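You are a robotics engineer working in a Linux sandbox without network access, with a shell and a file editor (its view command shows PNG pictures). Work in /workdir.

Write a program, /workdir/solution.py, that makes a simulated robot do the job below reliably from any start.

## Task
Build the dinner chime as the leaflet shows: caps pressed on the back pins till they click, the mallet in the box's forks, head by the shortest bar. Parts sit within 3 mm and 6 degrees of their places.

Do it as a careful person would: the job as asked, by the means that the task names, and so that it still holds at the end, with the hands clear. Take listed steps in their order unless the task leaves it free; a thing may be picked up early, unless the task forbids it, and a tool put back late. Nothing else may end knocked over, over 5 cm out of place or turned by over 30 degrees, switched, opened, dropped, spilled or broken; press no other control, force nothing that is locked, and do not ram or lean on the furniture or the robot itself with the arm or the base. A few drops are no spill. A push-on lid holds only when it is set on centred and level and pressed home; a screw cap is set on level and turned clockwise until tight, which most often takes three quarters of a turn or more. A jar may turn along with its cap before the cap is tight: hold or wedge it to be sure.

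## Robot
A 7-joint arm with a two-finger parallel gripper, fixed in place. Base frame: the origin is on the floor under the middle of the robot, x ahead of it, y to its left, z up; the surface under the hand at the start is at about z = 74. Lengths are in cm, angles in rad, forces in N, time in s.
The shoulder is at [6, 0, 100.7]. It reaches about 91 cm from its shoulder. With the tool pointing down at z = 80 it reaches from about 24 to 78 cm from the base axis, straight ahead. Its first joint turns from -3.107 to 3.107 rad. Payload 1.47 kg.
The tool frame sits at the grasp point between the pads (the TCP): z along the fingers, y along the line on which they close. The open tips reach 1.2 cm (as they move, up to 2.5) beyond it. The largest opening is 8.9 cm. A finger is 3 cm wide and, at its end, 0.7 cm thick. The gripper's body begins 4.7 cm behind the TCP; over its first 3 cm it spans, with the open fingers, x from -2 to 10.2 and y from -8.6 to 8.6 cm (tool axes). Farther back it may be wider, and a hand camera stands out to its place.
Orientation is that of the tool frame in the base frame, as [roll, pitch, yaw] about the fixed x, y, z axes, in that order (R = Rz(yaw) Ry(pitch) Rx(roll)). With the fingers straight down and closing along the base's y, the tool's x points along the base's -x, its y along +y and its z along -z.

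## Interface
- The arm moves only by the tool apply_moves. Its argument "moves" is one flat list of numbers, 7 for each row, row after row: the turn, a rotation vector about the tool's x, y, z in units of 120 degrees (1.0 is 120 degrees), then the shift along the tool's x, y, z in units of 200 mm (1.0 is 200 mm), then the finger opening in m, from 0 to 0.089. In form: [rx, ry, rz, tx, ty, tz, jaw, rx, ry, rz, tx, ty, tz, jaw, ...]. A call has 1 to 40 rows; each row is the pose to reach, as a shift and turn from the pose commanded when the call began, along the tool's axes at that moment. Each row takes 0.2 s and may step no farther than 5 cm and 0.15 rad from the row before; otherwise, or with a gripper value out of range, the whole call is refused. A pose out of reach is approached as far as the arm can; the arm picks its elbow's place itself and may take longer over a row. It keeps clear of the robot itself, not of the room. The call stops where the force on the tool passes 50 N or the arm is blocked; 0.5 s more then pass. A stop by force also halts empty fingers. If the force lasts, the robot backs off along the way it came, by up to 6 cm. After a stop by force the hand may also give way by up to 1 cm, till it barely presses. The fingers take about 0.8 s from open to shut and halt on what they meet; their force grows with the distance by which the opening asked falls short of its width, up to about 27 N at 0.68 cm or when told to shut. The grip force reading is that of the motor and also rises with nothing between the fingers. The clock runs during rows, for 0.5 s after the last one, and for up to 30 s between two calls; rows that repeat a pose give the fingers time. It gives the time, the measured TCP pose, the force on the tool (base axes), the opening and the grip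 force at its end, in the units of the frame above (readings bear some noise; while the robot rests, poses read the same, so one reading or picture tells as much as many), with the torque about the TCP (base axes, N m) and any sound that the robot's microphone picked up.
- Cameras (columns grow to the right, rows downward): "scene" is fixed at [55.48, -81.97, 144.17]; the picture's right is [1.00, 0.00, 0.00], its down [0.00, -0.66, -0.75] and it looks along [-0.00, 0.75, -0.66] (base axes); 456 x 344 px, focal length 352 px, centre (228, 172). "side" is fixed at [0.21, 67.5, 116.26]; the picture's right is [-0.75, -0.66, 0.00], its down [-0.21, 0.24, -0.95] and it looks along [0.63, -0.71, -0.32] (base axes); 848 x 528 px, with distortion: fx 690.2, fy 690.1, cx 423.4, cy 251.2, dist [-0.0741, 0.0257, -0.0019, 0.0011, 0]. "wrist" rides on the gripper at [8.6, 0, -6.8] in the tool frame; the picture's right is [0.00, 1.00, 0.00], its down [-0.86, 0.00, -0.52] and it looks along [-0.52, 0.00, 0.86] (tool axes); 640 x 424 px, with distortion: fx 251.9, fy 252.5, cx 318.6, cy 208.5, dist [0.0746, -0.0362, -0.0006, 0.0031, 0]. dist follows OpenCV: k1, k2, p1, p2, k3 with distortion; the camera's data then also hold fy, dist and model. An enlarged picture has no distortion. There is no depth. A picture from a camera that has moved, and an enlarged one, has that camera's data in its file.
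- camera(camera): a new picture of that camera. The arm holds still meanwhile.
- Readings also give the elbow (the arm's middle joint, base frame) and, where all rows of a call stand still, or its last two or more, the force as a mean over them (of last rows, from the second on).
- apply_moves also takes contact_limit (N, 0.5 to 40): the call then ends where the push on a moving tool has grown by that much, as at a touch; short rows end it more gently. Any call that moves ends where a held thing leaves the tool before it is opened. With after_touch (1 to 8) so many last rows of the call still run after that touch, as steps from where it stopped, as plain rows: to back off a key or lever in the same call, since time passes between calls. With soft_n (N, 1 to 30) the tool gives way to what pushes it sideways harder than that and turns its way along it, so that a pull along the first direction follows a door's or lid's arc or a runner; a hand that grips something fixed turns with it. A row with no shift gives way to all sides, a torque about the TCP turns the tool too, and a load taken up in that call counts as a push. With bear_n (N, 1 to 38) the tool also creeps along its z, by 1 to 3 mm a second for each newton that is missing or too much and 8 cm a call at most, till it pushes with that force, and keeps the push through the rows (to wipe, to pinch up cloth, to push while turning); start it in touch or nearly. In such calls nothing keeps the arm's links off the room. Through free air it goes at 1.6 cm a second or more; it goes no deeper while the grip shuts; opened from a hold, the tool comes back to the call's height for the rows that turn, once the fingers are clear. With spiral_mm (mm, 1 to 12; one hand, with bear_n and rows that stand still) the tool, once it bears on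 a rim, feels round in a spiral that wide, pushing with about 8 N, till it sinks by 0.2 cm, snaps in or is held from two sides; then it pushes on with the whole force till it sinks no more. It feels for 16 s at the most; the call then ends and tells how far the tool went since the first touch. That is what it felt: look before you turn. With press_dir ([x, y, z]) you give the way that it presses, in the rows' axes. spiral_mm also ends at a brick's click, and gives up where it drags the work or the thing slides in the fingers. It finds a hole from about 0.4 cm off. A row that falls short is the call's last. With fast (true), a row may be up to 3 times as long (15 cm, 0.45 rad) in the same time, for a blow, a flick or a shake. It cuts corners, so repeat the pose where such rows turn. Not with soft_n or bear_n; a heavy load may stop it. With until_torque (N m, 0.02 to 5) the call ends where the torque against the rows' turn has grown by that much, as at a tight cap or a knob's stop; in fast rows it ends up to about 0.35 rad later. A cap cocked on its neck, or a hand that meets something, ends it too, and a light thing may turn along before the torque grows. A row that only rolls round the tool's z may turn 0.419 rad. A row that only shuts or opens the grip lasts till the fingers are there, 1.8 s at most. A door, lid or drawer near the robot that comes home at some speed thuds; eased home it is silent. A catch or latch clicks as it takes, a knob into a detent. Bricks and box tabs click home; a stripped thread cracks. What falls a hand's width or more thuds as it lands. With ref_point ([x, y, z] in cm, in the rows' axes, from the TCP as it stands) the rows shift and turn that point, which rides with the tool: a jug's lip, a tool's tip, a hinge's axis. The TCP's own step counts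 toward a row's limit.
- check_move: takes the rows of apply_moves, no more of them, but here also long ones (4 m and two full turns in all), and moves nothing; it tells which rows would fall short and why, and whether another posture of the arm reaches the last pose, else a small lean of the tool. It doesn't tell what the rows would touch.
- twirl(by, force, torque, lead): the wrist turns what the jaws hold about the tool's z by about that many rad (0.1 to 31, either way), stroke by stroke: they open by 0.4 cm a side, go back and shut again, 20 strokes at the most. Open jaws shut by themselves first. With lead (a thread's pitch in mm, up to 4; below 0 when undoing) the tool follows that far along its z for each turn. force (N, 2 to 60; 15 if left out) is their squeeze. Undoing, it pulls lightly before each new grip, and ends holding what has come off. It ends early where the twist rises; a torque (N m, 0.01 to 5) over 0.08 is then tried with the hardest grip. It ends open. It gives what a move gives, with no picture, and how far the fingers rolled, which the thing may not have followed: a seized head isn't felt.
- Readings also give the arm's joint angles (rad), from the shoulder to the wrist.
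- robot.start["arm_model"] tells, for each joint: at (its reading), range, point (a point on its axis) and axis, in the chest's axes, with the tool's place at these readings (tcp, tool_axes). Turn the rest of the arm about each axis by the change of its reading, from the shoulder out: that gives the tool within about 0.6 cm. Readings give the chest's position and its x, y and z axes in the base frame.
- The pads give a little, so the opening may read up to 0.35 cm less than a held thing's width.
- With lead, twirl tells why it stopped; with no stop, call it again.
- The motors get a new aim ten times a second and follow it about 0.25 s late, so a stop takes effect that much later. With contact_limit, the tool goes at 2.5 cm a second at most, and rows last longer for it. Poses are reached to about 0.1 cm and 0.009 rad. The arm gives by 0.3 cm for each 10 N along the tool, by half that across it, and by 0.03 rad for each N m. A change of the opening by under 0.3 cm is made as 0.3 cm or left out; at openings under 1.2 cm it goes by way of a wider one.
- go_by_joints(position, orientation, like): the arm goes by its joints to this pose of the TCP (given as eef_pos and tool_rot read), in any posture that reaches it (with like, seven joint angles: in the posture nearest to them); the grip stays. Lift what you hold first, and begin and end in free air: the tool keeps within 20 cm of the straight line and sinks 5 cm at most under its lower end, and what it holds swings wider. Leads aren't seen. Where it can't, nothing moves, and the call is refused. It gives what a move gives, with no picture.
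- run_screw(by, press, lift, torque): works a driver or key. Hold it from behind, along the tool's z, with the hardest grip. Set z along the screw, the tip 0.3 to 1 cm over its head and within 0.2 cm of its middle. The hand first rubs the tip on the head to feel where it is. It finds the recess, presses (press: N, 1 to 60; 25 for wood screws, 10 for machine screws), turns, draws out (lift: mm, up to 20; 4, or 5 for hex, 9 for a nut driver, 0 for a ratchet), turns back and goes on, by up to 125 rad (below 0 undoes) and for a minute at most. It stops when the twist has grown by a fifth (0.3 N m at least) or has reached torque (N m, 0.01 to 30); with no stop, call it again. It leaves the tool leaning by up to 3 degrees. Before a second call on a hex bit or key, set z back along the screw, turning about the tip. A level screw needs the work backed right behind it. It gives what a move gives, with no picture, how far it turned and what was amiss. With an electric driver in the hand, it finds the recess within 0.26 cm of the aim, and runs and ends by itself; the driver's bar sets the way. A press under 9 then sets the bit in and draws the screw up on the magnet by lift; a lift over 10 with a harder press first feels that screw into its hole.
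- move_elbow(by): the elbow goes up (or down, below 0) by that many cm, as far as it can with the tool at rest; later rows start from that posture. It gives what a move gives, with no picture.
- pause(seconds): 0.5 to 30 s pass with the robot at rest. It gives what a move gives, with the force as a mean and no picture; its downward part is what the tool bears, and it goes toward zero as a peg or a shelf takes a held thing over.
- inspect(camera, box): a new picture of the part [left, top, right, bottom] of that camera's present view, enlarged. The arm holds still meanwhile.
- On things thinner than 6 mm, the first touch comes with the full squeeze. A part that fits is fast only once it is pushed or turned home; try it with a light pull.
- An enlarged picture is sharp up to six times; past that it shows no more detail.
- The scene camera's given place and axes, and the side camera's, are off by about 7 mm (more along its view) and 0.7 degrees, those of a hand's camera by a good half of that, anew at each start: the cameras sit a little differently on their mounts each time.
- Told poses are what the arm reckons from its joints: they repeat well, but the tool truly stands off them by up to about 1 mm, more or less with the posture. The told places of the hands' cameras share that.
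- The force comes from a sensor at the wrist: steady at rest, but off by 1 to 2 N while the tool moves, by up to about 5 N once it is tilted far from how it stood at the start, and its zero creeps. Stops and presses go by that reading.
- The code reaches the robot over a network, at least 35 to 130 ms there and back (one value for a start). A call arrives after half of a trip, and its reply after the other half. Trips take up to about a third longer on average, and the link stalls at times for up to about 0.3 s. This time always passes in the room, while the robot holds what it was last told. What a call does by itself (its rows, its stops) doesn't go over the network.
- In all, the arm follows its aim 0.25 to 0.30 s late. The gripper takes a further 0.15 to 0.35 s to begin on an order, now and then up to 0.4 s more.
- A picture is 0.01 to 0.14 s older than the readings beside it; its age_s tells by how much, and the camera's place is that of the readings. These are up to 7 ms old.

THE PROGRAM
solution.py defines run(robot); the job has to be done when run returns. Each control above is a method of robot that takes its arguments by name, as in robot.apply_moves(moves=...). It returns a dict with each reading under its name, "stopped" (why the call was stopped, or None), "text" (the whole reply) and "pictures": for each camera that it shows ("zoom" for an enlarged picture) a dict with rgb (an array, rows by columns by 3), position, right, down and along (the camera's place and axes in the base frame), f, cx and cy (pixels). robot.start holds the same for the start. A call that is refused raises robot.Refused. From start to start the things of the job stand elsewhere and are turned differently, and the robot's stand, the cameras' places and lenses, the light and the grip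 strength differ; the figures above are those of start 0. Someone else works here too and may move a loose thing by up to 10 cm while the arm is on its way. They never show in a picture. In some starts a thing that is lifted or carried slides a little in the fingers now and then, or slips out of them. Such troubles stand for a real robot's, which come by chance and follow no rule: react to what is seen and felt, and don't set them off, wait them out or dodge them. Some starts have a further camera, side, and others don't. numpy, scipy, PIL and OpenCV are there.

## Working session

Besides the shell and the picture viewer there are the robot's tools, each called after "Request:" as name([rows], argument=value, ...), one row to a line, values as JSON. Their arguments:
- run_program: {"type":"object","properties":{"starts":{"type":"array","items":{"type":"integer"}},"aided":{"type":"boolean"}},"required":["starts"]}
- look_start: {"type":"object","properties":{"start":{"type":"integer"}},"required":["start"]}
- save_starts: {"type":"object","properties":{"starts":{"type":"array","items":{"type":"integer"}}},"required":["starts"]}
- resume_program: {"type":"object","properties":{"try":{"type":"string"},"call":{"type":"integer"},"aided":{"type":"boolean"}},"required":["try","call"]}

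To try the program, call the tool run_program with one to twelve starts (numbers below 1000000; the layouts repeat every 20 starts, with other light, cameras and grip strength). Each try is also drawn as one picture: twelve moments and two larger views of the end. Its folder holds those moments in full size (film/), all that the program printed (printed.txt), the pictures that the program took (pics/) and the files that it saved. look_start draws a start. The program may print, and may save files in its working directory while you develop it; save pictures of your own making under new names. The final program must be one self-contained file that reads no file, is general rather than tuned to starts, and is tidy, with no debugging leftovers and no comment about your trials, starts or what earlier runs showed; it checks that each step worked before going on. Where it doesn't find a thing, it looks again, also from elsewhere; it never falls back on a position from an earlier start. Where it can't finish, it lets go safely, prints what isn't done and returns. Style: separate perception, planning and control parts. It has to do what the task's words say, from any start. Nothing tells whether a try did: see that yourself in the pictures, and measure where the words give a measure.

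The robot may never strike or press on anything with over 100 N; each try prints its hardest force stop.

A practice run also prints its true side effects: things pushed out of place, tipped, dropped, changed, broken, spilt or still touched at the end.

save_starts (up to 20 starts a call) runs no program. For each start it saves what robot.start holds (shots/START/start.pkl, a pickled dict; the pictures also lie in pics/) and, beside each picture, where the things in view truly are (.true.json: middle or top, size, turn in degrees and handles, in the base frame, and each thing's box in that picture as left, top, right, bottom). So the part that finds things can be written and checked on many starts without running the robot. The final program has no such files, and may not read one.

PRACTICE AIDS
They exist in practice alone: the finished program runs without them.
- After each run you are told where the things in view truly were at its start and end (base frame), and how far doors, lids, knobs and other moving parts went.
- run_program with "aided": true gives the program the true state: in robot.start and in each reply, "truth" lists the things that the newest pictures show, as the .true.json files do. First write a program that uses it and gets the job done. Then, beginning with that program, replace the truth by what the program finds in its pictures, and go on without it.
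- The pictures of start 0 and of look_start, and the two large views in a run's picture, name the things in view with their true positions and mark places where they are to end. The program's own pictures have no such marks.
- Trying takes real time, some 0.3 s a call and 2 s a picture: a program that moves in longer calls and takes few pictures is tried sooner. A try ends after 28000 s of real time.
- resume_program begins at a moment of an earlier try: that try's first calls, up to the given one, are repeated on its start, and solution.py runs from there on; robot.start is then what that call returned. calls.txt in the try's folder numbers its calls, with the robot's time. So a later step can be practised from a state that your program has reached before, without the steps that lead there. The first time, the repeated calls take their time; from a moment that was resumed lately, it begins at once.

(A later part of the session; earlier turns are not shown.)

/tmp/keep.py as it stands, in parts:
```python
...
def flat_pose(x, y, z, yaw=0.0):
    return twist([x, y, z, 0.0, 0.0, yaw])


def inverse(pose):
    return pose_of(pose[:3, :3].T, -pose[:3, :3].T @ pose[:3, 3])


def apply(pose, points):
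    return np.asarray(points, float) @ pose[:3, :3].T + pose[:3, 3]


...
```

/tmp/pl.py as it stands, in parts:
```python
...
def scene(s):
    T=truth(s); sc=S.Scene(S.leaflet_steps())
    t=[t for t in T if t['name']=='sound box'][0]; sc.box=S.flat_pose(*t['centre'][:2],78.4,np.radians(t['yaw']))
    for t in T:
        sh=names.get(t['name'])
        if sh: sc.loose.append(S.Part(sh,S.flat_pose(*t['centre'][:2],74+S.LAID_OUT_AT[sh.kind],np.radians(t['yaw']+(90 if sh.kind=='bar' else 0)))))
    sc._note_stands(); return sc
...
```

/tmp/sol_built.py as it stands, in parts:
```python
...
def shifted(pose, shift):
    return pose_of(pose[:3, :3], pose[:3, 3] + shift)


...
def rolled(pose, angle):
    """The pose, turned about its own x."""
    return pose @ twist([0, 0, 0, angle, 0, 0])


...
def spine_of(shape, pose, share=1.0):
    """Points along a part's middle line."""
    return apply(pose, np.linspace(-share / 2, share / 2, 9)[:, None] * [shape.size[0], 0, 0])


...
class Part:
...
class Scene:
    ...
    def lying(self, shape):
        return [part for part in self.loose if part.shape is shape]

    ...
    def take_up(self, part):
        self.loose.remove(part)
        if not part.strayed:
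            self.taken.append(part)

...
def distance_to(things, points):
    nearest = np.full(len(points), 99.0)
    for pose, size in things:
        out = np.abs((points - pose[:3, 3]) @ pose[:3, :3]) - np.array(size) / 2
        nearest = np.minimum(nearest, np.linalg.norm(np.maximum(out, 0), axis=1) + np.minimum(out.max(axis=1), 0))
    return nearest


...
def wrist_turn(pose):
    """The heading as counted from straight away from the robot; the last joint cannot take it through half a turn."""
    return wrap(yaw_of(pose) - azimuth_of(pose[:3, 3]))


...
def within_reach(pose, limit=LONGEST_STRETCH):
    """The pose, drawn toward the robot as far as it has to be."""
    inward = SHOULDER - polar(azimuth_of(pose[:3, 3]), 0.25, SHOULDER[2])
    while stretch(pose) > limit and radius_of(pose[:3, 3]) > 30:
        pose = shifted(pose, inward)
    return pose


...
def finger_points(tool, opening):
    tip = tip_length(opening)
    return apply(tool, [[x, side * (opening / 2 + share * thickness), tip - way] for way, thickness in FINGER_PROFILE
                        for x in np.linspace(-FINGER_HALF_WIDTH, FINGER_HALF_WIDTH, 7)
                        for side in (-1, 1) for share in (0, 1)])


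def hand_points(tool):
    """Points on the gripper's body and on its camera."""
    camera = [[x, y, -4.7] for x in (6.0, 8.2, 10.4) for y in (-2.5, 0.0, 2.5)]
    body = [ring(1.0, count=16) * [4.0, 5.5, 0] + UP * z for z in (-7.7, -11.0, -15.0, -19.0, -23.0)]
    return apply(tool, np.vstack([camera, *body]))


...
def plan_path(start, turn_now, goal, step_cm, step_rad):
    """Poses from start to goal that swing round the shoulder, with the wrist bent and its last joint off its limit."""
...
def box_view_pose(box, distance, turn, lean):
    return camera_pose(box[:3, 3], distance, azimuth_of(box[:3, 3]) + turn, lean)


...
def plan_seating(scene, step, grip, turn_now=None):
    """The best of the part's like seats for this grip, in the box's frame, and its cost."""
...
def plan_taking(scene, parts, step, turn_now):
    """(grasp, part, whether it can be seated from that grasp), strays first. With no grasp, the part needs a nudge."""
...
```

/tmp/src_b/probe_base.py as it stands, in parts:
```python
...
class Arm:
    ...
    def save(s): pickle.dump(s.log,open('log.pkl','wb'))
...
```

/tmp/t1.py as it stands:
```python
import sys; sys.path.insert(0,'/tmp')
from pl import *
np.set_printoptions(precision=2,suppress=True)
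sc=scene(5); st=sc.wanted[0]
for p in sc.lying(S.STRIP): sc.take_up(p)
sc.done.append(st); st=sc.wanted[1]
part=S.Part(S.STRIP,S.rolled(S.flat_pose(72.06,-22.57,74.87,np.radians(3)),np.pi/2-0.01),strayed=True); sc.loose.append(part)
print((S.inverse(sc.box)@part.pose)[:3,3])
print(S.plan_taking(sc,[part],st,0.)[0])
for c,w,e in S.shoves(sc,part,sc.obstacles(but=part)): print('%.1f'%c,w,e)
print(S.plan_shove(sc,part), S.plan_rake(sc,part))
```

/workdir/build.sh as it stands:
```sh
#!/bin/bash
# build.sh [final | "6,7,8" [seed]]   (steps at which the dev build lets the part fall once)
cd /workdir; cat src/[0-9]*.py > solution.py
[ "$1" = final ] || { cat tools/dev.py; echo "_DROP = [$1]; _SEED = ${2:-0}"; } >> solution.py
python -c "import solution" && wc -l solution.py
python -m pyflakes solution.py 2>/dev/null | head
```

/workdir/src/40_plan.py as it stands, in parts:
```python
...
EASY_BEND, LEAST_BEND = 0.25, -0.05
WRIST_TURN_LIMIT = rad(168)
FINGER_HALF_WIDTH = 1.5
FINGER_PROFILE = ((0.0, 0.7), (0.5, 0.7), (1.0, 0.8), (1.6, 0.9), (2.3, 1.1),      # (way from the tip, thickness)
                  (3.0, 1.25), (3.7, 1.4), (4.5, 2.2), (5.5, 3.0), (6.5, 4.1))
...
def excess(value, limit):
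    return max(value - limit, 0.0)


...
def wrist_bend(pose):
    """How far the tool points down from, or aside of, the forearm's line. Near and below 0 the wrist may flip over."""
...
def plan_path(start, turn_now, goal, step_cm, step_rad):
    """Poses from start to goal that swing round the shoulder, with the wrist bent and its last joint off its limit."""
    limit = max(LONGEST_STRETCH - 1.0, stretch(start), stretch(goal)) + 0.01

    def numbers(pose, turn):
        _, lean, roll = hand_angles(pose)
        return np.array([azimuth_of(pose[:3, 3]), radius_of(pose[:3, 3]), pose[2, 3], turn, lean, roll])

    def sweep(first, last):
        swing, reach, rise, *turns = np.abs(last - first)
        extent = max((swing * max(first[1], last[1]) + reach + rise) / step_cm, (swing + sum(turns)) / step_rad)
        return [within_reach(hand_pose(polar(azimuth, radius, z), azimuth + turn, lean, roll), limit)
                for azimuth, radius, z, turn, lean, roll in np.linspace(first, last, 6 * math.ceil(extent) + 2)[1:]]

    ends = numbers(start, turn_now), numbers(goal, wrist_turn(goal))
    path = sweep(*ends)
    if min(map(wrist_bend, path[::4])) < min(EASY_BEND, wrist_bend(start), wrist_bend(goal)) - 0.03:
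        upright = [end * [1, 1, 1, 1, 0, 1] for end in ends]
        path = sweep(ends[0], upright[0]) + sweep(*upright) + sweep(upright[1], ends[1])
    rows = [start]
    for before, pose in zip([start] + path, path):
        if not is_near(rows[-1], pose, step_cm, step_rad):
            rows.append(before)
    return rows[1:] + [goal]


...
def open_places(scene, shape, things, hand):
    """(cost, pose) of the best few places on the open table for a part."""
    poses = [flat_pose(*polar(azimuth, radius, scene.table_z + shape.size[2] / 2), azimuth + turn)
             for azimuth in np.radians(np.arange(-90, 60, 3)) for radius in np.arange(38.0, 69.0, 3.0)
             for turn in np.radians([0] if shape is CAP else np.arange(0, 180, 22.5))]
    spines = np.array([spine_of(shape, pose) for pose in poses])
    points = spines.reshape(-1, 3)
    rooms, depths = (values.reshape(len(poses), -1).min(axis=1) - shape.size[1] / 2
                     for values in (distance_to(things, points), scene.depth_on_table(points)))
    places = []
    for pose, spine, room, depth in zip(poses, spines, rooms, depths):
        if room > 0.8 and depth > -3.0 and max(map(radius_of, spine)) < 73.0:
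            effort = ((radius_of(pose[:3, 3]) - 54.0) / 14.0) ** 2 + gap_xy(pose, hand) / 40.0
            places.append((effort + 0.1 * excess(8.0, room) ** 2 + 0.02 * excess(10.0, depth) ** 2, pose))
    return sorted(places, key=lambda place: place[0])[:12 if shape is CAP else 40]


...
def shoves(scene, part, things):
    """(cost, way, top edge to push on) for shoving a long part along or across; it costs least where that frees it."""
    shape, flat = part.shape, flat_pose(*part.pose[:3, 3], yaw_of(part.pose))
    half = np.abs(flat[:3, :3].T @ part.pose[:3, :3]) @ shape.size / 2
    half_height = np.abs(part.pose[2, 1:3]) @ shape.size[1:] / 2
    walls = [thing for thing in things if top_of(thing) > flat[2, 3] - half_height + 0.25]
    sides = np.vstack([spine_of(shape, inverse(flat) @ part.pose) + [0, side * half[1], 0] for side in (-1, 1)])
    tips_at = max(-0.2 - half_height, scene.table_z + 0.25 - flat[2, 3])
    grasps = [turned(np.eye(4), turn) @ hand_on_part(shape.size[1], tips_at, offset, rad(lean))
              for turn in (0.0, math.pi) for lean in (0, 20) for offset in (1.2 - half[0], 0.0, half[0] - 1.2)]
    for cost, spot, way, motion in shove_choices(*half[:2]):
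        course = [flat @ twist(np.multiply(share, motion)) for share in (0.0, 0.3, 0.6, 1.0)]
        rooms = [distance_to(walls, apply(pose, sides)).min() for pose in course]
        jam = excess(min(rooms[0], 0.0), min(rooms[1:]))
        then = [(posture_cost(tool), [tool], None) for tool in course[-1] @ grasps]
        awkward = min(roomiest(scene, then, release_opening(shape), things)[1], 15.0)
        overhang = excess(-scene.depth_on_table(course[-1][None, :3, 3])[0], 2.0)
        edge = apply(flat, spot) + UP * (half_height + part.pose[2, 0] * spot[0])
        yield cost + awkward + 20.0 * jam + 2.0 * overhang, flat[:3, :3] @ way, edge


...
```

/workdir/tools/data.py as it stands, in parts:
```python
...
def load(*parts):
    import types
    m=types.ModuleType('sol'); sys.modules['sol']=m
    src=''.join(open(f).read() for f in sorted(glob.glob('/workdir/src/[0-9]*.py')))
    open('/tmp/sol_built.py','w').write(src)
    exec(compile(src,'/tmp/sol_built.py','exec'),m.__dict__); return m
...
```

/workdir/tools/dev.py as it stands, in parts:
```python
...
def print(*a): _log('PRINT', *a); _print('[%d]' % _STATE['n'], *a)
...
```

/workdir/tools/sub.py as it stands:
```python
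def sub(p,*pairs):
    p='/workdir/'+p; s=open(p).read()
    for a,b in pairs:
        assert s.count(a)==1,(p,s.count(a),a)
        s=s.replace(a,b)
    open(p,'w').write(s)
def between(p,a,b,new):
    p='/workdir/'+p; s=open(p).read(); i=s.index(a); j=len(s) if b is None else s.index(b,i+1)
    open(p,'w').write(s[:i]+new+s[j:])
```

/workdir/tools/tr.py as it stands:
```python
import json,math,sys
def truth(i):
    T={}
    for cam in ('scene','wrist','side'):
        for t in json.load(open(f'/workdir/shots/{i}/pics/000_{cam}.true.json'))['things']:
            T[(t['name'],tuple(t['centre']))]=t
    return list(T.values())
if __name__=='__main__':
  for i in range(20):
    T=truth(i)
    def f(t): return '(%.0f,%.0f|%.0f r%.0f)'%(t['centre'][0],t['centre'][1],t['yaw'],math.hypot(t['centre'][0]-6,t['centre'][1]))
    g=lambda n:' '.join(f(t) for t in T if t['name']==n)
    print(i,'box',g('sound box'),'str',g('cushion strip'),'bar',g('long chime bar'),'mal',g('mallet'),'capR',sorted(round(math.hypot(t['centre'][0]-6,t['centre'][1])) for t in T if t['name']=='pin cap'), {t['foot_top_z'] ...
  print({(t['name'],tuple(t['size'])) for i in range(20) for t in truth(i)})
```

Request:
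resume_program(try="025_start131", call=66, aided=true)

```text
start 131: the program ran to its end; ended at 108 s after 1 calls; force stops 0; side effects: none; picture: runs/028_start131/film.png
truly, at the start (base frame, cm): sound box middle [59.9, -6.3, 77.5], turned -169.0 degrees; cushion strip middle [60.9, -25.3, 74.5], turned -5.0 degrees; cushion strip middle [70.0, -31.7, 74.5], turned -2.0 degrees; longest chime bar middle [52.9, 22.1, 75.7], turned -78.0 degrees; long chime bar middle [50.6, 33.1, 75.7], turned -78.0 degrees; short chime bar middle [54.1, 16.6, 75.7], turned -78.0 degrees; shortest chime bar middle [51.7, 27.6, 75.7], turned -78.0 degrees; mallet middle [50.6, -45.2, 76.5], turned 3.0 degrees; pin cap middle [43.7, -29.0, 74.8], turned 43.0 degrees; pin cap middle [55.4, -32.8, 74.8], turned -57.0 degrees; pin cap middle [58.2, -38.0, 74.8], turned -91.0 degrees; pin cap middle [76.0, -38.3, 74.8], turned -104.0 degrees; bar rest middle [52.3, 24.8, 74.7], turned -78.0 degrees
truly, at the end (base frame, cm): sound box middle [59.9, -6.3, 77.5], turned -169.0 degrees; cushion strip middle [60.9, -12.1, 78.9], turned 5.0 degrees; cushion strip middle [70.0, -22.9, 74.5], turned 7.0 degrees; longest chime bar middle [52.9, 22.1, 75.7], turned -78.0 degrees; long chime bar middle [50.6, 33.1, 75.7], turned -78.0 degrees; short chime bar middle [54.1, 16.6, 75.7], turned -78.0 degrees; shortest chime bar middle [51.7, 27.6, 75.7], turned -78.0 degrees; mallet middle [50.6, -45.2, 76.5], turned 3.0 degrees; pin cap middle [43.7, -29.0, 74.8], turned 43.0 degrees; pin cap middle [55.4, -32.8, 74.8], turned -57.0 degrees; pin cap middle [58.2, -38.0, 74.8], turned -91.0 degrees; pin cap middle [76.0, -38.3, 74.8], turned -104.0 degrees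; mallet holder middle [50.4, -45.2, 75.6], turned 3.0 degrees; leaflet middle [88.1, 2.6, 87.3], turned -99.0 degrees
[('leaflet', [88.1, 2.6, 87.3], -99.0)]
```

```bash
cd /workdir && cat > solution.py <<'EOF'
def run(robot):
    for _ in range(2):
        r = robot.camera(camera="scene")
        print([(t['name'], t['centre'], t['yaw']) for t in r['truth'] if t['name'] == 'leaflet'])
        robot.pause(seconds=6)
EOF
ls runs/025_start131/film | head -20; ls runs/025_start131/pics | head -40
```

```text
00_0s.png
01_27s.png
02_62s.png
03_86s.png
04_115s.png
05_146s.png
06_211s.png
07_265s.png
08_330s.png
09_411s.png
10_574s.png
11_669s.png
000_scene.json
000_scene.png
000_side.json
000_side.png
000_wrist.json
000_wrist.png
004_wrist.json
004_wrist.png
006_wrist.json
006_wrist.png
009_wrist.json
009_wrist.png
011_wrist.json
011_wrist.png
014_wrist.json
014_wrist.png
016_wrist.json
016_wrist.png
019_wrist.json
019_wrist.png
021_wrist.json
021_wrist.png
027_wrist.json
027_wrist.png
029_wrist.json
029_wrist.png
038_wrist.json
038_wrist.png
041_wrist.json
041_wrist.png
047_wrist.json
047_wrist.png
050_wrist.json
050_wrist.png
052_wrist.json
052_wrist.png
056_wrist.json
056_wrist.png
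058_wrist.json
058_wrist.png
```

Request:
resume_program(try="025_start131", call=63, aided=true)

```text
start 131: the program ran to its end; ended at 115 s after 4 calls; force stops 0; side effects: chime strip is still touched; picture: runs/029_start131/film.png
truly, at the start (base frame, cm): sound box middle [59.9, -6.3, 77.5], turned -169.0 degrees; cushion strip middle [60.9, -25.3, 74.5], turned -5.0 degrees; cushion strip middle [70.0, -31.7, 74.5], turned -2.0 degrees; longest chime bar middle [52.9, 22.1, 75.7], turned -78.0 degrees; long chime bar middle [50.6, 33.1, 75.7], turned -78.0 degrees; short chime bar middle [54.1, 16.6, 75.7], turned -78.0 degrees; shortest chime bar middle [51.7, 27.6, 75.7], turned -78.0 degrees; mallet middle [50.6, -45.2, 76.5], turned 3.0 degrees; pin cap middle [43.7, -29.0, 74.8], turned 43.0 degrees; pin cap middle [55.4, -32.8, 74.8], turned -57.0 degrees; pin cap middle [58.2, -38.0, 74.8], turned -91.0 degrees; pin cap middle [76.0, -38.3, 74.8], turned -104.0 degrees; bar rest middle [52.3, 24.8, 74.7], turned -78.0 degrees
truly, at the end (base frame, cm): sound box middle [59.9, -6.3, 77.5], turned -169.0 degrees; cushion strip middle [60.9, -12.1, 78.9], turned 5.0 degrees; cushion strip middle [78.0, -33.7, 84.4], turned -2.0 degrees; longest chime bar middle [52.9, 22.1, 75.7], turned -78.0 degrees; long chime bar middle [50.6, 33.1, 75.7], turned -78.0 degrees; short chime bar middle [54.1, 16.6, 75.7], turned -78.0 degrees; shortest chime bar middle [51.7, 27.6, 75.7], turned -78.0 degrees; mallet middle [50.6, -45.2, 76.5], turned 3.0 degrees; pin cap middle [43.7, -29.0, 74.8], turned 43.0 degrees; pin cap middle [55.4, -32.8, 74.8], turned -57.0 degrees; pin cap middle [58.2, -38.0, 74.8], turned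 -91.0 degrees; pin cap middle [76.0, -38.3, 74.8], turned -104.0 degrees; mallet holder middle [50.4, -45.2, 75.6], turned 3.0 degrees; leaflet middle [89.4, -5.1, 87.3], turned -92.0 degrees
[('leaflet', [89.4, -5.1, 87.3], -92.0)]
[('leaflet', [89.4, -5.1, 87.3], -92.0)]
```

```bash
cd /workdir && python - <<'EOF'
from PIL import Image
import glob
ims=[Image.open(p).convert('RGB') for p in ['runs/025_start131/pics/000_side.png','runs/025_start131/pics/004_wrist.png','runs/025_start131/pics/006_wrist.png','runs/025_start131/pics/011_wrist.png','runs/025_start131/pics/000_scene.png','runs/025_start131/pics/014_wrist.png']]
W=Image.new('RGB',(1280,424*3))
for i,im in enumerate(ims):
    im.thumbnail((640,424)); W.paste(im,((i%2)*640,(i//2)*424))
W.save('viz/a.png')
EOF
```

```text
(no output)
```

View /workdir/viz/a.png

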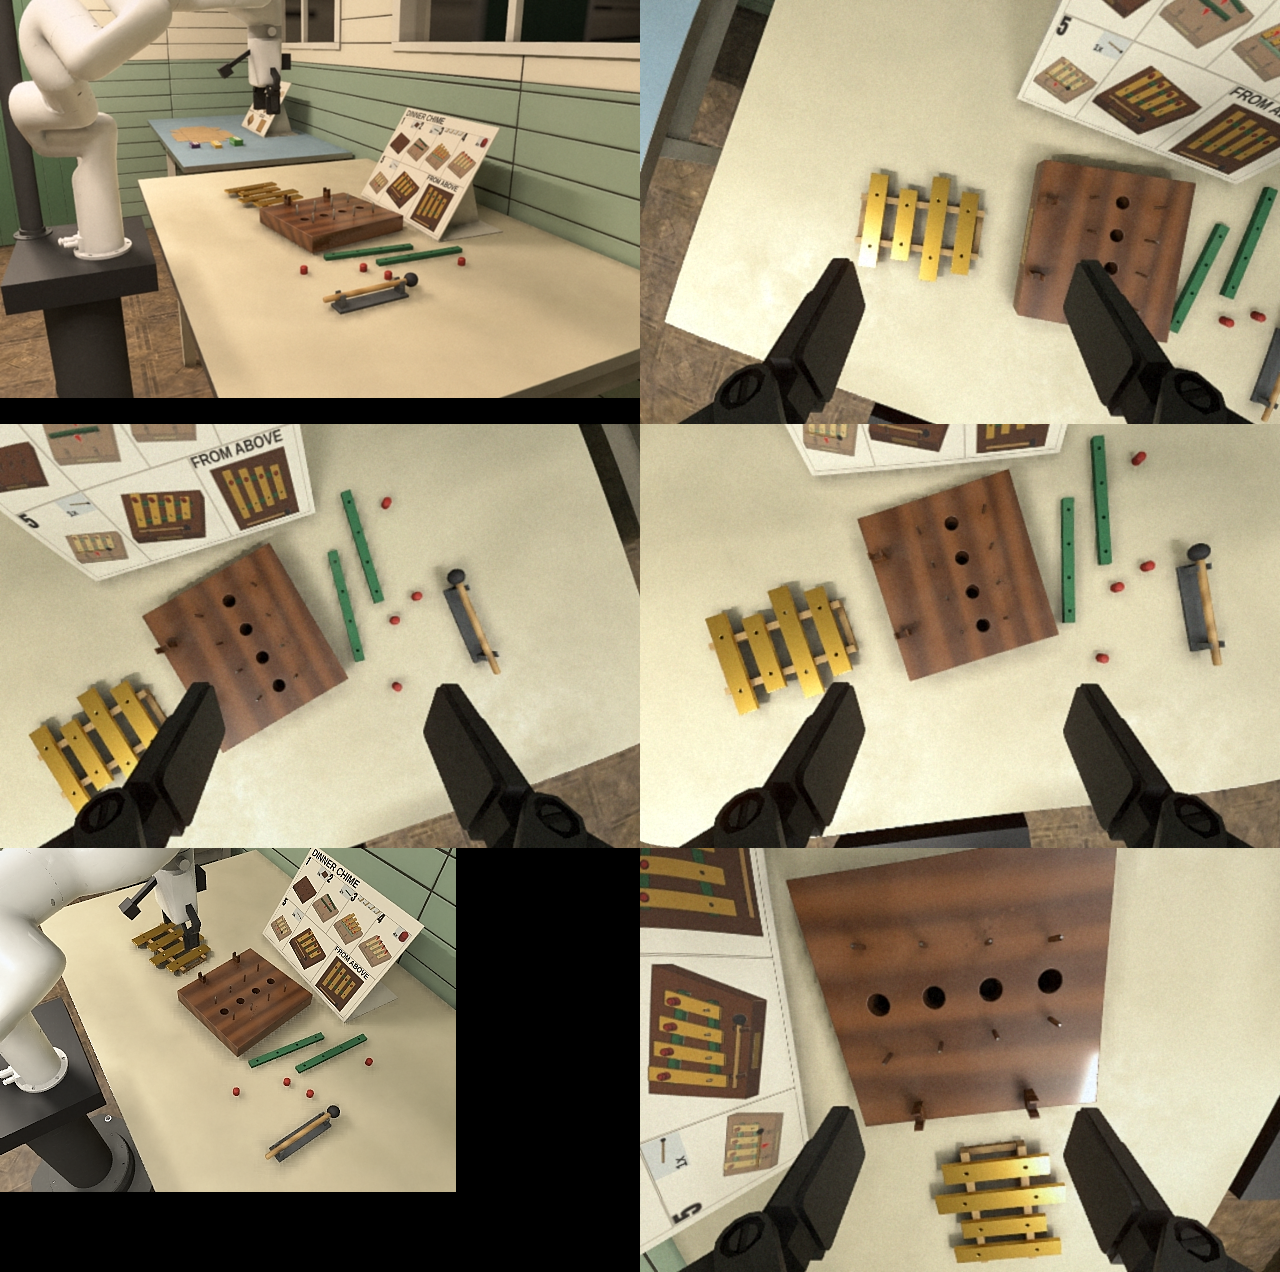

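```bash
cd /workdir && cp /tmp/keep.py solution.py && ./build.sh >/dev/null && cat tools/data.py | head -60; cat > /tmp/lf2.py <<'EOF'
import sys; sys.path.insert(0,'/workdir/tools')
from data import *
S=load(); np.set_printoptions(precision=1,suppress=True,linewidth=170)
import json
from PIL import Image
j=json.load(open('/workdir/runs/025_start131/pics/000_scene.json')); print(j)
eye=np.array(j['position']); R=np.column_stack([j['right'],j['down'],j['along']])
L=S.flat_pose(89.4,-5.1,74,np.radians(-92))
def ray(u,v): return R@np.array([(u-j['cx'])/j['f'],(v-j['cy'])/j['f'],1])
for u,v in ((263,930-848),(346,1020-848)):
    r=ray(u,v); p=eye+r*(74-eye[2])/r[2]; print('foot',S.apply(S.inverse(L),p))
for u,v in ((424,930-848),):
    r=ray(u,v); p=eye+r*(100.5-eye[2])/r[2]; print('top',S.apply(S.inverse(L),p))
EOF
python /tmp/lf2.py
```

```text
import pickle,glob,re,numpy as np,sys
sys.path.insert(0,'/workdir/tools')
from tr import truth
def sets(pat='runs/00[67]*/log.pkl'):
    for f in sorted(glob.glob('/workdir/'+pat)):
        s=int(re.search(r'start(\d+)',f).group(1))
        yield s,pickle.load(open(f,'rb')),truth(s%20)
def load(*parts):
    import types
    m=types.ModuleType('sol'); sys.modules['sol']=m
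    src=''.join(open(f).read() for f in sorted(glob.glob('/workdir/src/[0-9]*.py')))
    open('/tmp/sol_built.py','w').write(src)
    exec(compile(src,'/tmp/sol_built.py','exec'),m.__dict__); return m
def run_views(S,run,only=None):
    import cv2
    F=[f for f in sorted(glob.glob(f'/workdir/runs/{run}/pics/*.png'),key=lambda f:int(f.split('/')[-1].split('_')[0])) if not f.split('/')[-1].startswith('000')]
    P=pickle.load(open(f'/workdir/runs/{run}/views.pkl','rb')); F=F[len(F)-len(P):]; assert len(F)==len(P),(len(F),len(P))
    out=[]
    for p,f in zip(P,F):
        p['zoom']='zoom' in f; p['file']=f
        if only is None or only(p): p['rgb']=cv2.imread(f)[:,:,::-1]; out.append(p)
    return out
def mkview(S,p):
    m=S.Mount(); m.error=p['mount']; v=S.View(p,p['tool'],p['opening'],m); v.n=p['n']; return v
def shape_of(S,size):
    return min([S.STRIP,S.CAP,S.MALLET]+S.BARS,key=lambda s:abs(s.size[0]-size[0])+abs(s.size[1]-size[1]))
{'position': [21.25, -64.29, 153.87], 'right': [0.8714, -0.4905, 0.0], 'down': [-0.3831, -0.6806, -0.6245], 'along': [0.3063, 0.5442, -0.781], 'f': 382.0, 'cx': 228.0, 'cy': 172.0, 'age_s': 0.093}
foot [-23.6  -9.    0. ]
foot [19.3 -8.6  0. ]
top [20.9  3.6 26.5]
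```

```bash
cd /workdir && cat > /tmp/lf3.py <<'EOF'
import sys; sys.path.insert(0,'/tmp')
from pl import *
LF={0:(94.4,-19.2,-83),1:(93.1,-5.1,-83),2:(69.1,-66.2,-126),3:(95.3,-5.2,-96),4:(68.8,-67.7,-130),5:(93.2,-2.3,-89),6:(89.7,-1,-90),7:(95,20.2,-95),8:(74.5,-63.7,-133),9:(90.6,10.7,-95),10:(92.7,-15.1,-93),11:(89.4,-5.1,-92),12:(94.4,.3,-92),13:(93.1,-.6,-91),14:(72.7,-67.7,-141),15:(91.8,.9,-86),16:(90.5,-5.1,-91),17:(93.7,-8.2,-87),18:(91.4,-7.1,-88),19:(71.8,-68.5,-134)}
def sheet(s):
    x,y,a=LF[s]; return [(S.rolled(S.flat_pose(x,y,74,np.radians(a))@S.flat_pose(0,-2.8,13.25),np.radians(-27.2)),(42,.4,29.8))]
def over(t): return S.within_reach(S.shifted(t,S.UP*max(87-t[2,3],0)))
def clear(L,poses,op,shape=None,grip=None):
    best=(99,'')
    for t in poses:
        o=[(S.distance_to(L,S.finger_points(t,op)).min(),'finger'),(S.distance_to(L,S.hand_points(t)).min(),'cam')]
        if shape is not None: o.append((S.distance_to(L,S.spine_of(shape,t@grip)).min()-shape.size[1]/2,'load'))
        best=min([best]+o)
    return best
def path(a,b): return S.plan_path(a,S.wrist_turn(a),b,1.,.04)
if __name__=='__main__':
  for s in range(20):
    sc=scene(s); L=sheet(s); o=[]; at=S.box_view_pose(sc.box,26,0,.3); n=0
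    for st in sc.wanted:
        g,p,ready=S.plan_taking(sc,sc.lying(st.shape),st,S.wrist_turn(at))
        if g is None: p=sc.lying(st.shape)[0]; sc.take_up(p); sc.done.append(st); continue
        seat,_=S.plan_seating(sc,st,g.grip,S.wrist_turn(g.tool)); tool=sc.box@seat@S.inverse(g.grip)
        P1,P2=path(at,over(g.tool)),path(over(g.tool),over(tool)); n+=len(P1)+len(P2)
        for name,c in (('go',clear(L,P1,g.opening+2)),('take',clear(L,[g.tool],g.opening,st.shape,g.grip)),('carry',clear(L,P2,2,st.shape,g.grip)),('seat',clear(L,[tool],3,st.shape,g.grip))):
            if c[0]<4: o.append('%s %s %s %.1f'%(st.shape.kind,name,c[1],c[0]))
        at=over(tool); sc.take_up(p); sc.done.append(st)
    print(s,n,' | '.join(o))
EOF
python /tmp/lf3.py
```

```text
0 870 
1 829 bar take cam 4.0
2 654 
3 807 
4 867 
5 811 strip take load 2.6 | strip carry load 3.6
6 770 cap go finger 2.6 | cap take finger 1.2 | cap carry finger 3.9
7 739 
8 803 strip take load 3.2
9 762 
10 799 
11 812 strip carry load 3.2
12 801 
13 844 cap take finger 3.4
14 775 
15 778 
16 821 
17 853 
18 790 cap take finger 3.7
19 852 
```

```bash
cd /workdir && cat > /tmp/e2.py <<'EOF'
import sys; sys.path.insert(0,'/workdir/tools')
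from sub import *
sub('src/40_plan.py',
('''WRIST_TURN_LIMIT = rad(168)
''','''WRIST_TURN_LIMIT = rad(168)
SWING_RADIUS, OPEN_TABLE_RADIUS = 60.0, 73.0    # farther out, the hand's load or a part may meet the leaflet
'''),
('''    ends = numbers(start, turn_now), numbers(goal, wrist_turn(goal))
    path = sweep(*ends)
''','''    def swing_inside(first, last):
        """The outer end is left, or come to, straight along the radius."""
        inner, outer = sorted((first, last), key=lambda end: end[1])
        share = excess(outer[1], max(inner[1], SWING_RADIUS)) / max(outer[1] - inner[1], 1e-6)
        corner = outer + share * (inner - outer) * [0, 1, 1, 0, 1, 1]
        return sweep(first, corner) + sweep(corner, last)

    ends = numbers(start, turn_now), numbers(goal, wrist_turn(goal))
    path = swing_inside(*ends)
'''),
("path = sweep(ends[0], upright[0]) + sweep(*upright) + sweep(upright[1], ends[1])","path = sweep(ends[0], upright[0]) + swing_inside(*upright) + sweep(upright[1], ends[1])"),
("max(map(radius_of, spine)) < 73.0:","max(map(radius_of, spine)) < OPEN_TABLE_RADIUS:"),
('''        edge = apply(flat, spot)''','''        before, after = (max(map(radius_of, apply(pose, sides))) for pose in (flat, course[-1]))
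        overhang += 0.5 * excess(after, max(before, OPEN_TABLE_RADIUS))
        edge = apply(flat, spot)'''))
EOF
python /tmp/e2.py && python /tmp/lf3.py && cat > /tmp/lf4.py <<'EOF'
import sys; sys.path.insert(0,'/tmp')
from lf3 import *
# the start-131 case, and the least wrist bend over all plain paths
sc=scene(11); st=sc.wanted[0]
for p in sc.lying(S.STRIP): sc.take_up(p)
sc.done.append(st); st=sc.wanted[1]
part=S.Part(S.STRIP,S.flat_pose(78.1,-33.6,74.5,np.radians(-2)),strayed=True); sc.loose.append(part)
g,p,ready=S.plan_taking(sc,[part],st,0.); seat,_=S.plan_seating(sc,st,g.grip,0.); tool=sc.box@seat@S.inverse(g.grip)
print(clear(sheet(11),path(over(g.tool),over(tool)),2,S.STRIP,g.grip))
for s in range(20):
    sc=scene(s); at=S.box_view_pose(sc.box,26,0,.3); b=[]
    for st in sc.wanted:
        g,p,ready=S.plan_taking(sc,sc.lying(st.shape),st,S.wrist_turn(at))
        if g is None: p=sc.lying(st.shape)[0]; sc.take_up(p); sc.done.append(st); continue
        seat,_=S.plan_seating(sc,st,g.grip,S.wrist_turn(g.tool)); tool=sc.box@seat@S.inverse(g.grip)
        for a,c in ((at,over(g.tool)),(over(g.tool),over(tool))):
            b.append(min(map(S.wrist_bend,path(a,c)))-min(S.EASY_BEND,S.wrist_bend(a),S.wrist_bend(c)))
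        at=over(tool); sc.take_up(p); sc.done.append(st)
    print(s,'%.2f'%min(b),end='; ')
EOF
python /tmp/lf4.py; python /tmp/t1.py | tail -9
```

```text
0 964 
1 914 bar take cam 4.0
2 716 
3 842 
4 1026 
5 882 strip take load 2.6
6 849 cap go finger 2.7 | cap take finger 1.2 | cap carry finger 3.9
7 790 
8 881 strip take load 3.2
9 825 
10 902 
11 875 
12 910 
13 939 cap take finger 3.4
14 837 
15 852 
16 907 
17 921 
18 869 cap take finger 3.7
19 953 
(np.float64(4.365246126869706), 'load')
0 0.14; 1 0.05; 2 0.25; 3 0.37; 4 0.15; 5 0.08; 6 0.08; 7 0.39; 8 0.14; 9 0.21; 10 0.31; 11 0.15; 12 0.11; 13 -0.02; 14 0.10; 15 0.37; 16 0.11; 17 0.10; 18 0.16; 19 0.05; 35.2 [-0.26  4.99  0.  ] [ 61.6  -23.63  75.75]
35.2 [-0.26  4.99  0.  ] [ 82.57 -22.53  75.75]
(array([[  0.86,   0.05,   0.5 ,  83.2 ],
       [  0.05,  -1.  ,   0.03, -22.7 ],
       [  0.5 ,   0.  ,  -0.87,  78.28],
       [  0.  ,   0.  ,   0.  ,   1.  ]]), array([[  0.86,   0.05,   0.5 ,  70.92],
       [  0.05,  -1.  ,   0.03, -23.34],
       [  0.5 ,   0.  ,  -0.87,  78.28],
       [  0.  ,   0.  ,   0.  ,   1.  ]])) None
```

```bash
cd /workdir && ./build.sh final && awk 'length>120' solution.py | wc -l; grep -n -i "truth\|debug\|trial\|start [0-9]\|open(" solution.py; md5sum solution.py
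```

```text
2225 solution.py
0
2142:    def reopen(self, step):
2168:                self.reopen(step)
2178:            self.reopen(step)
3d77e020c3a74fea2003fb6b70f61700  solution.py
```

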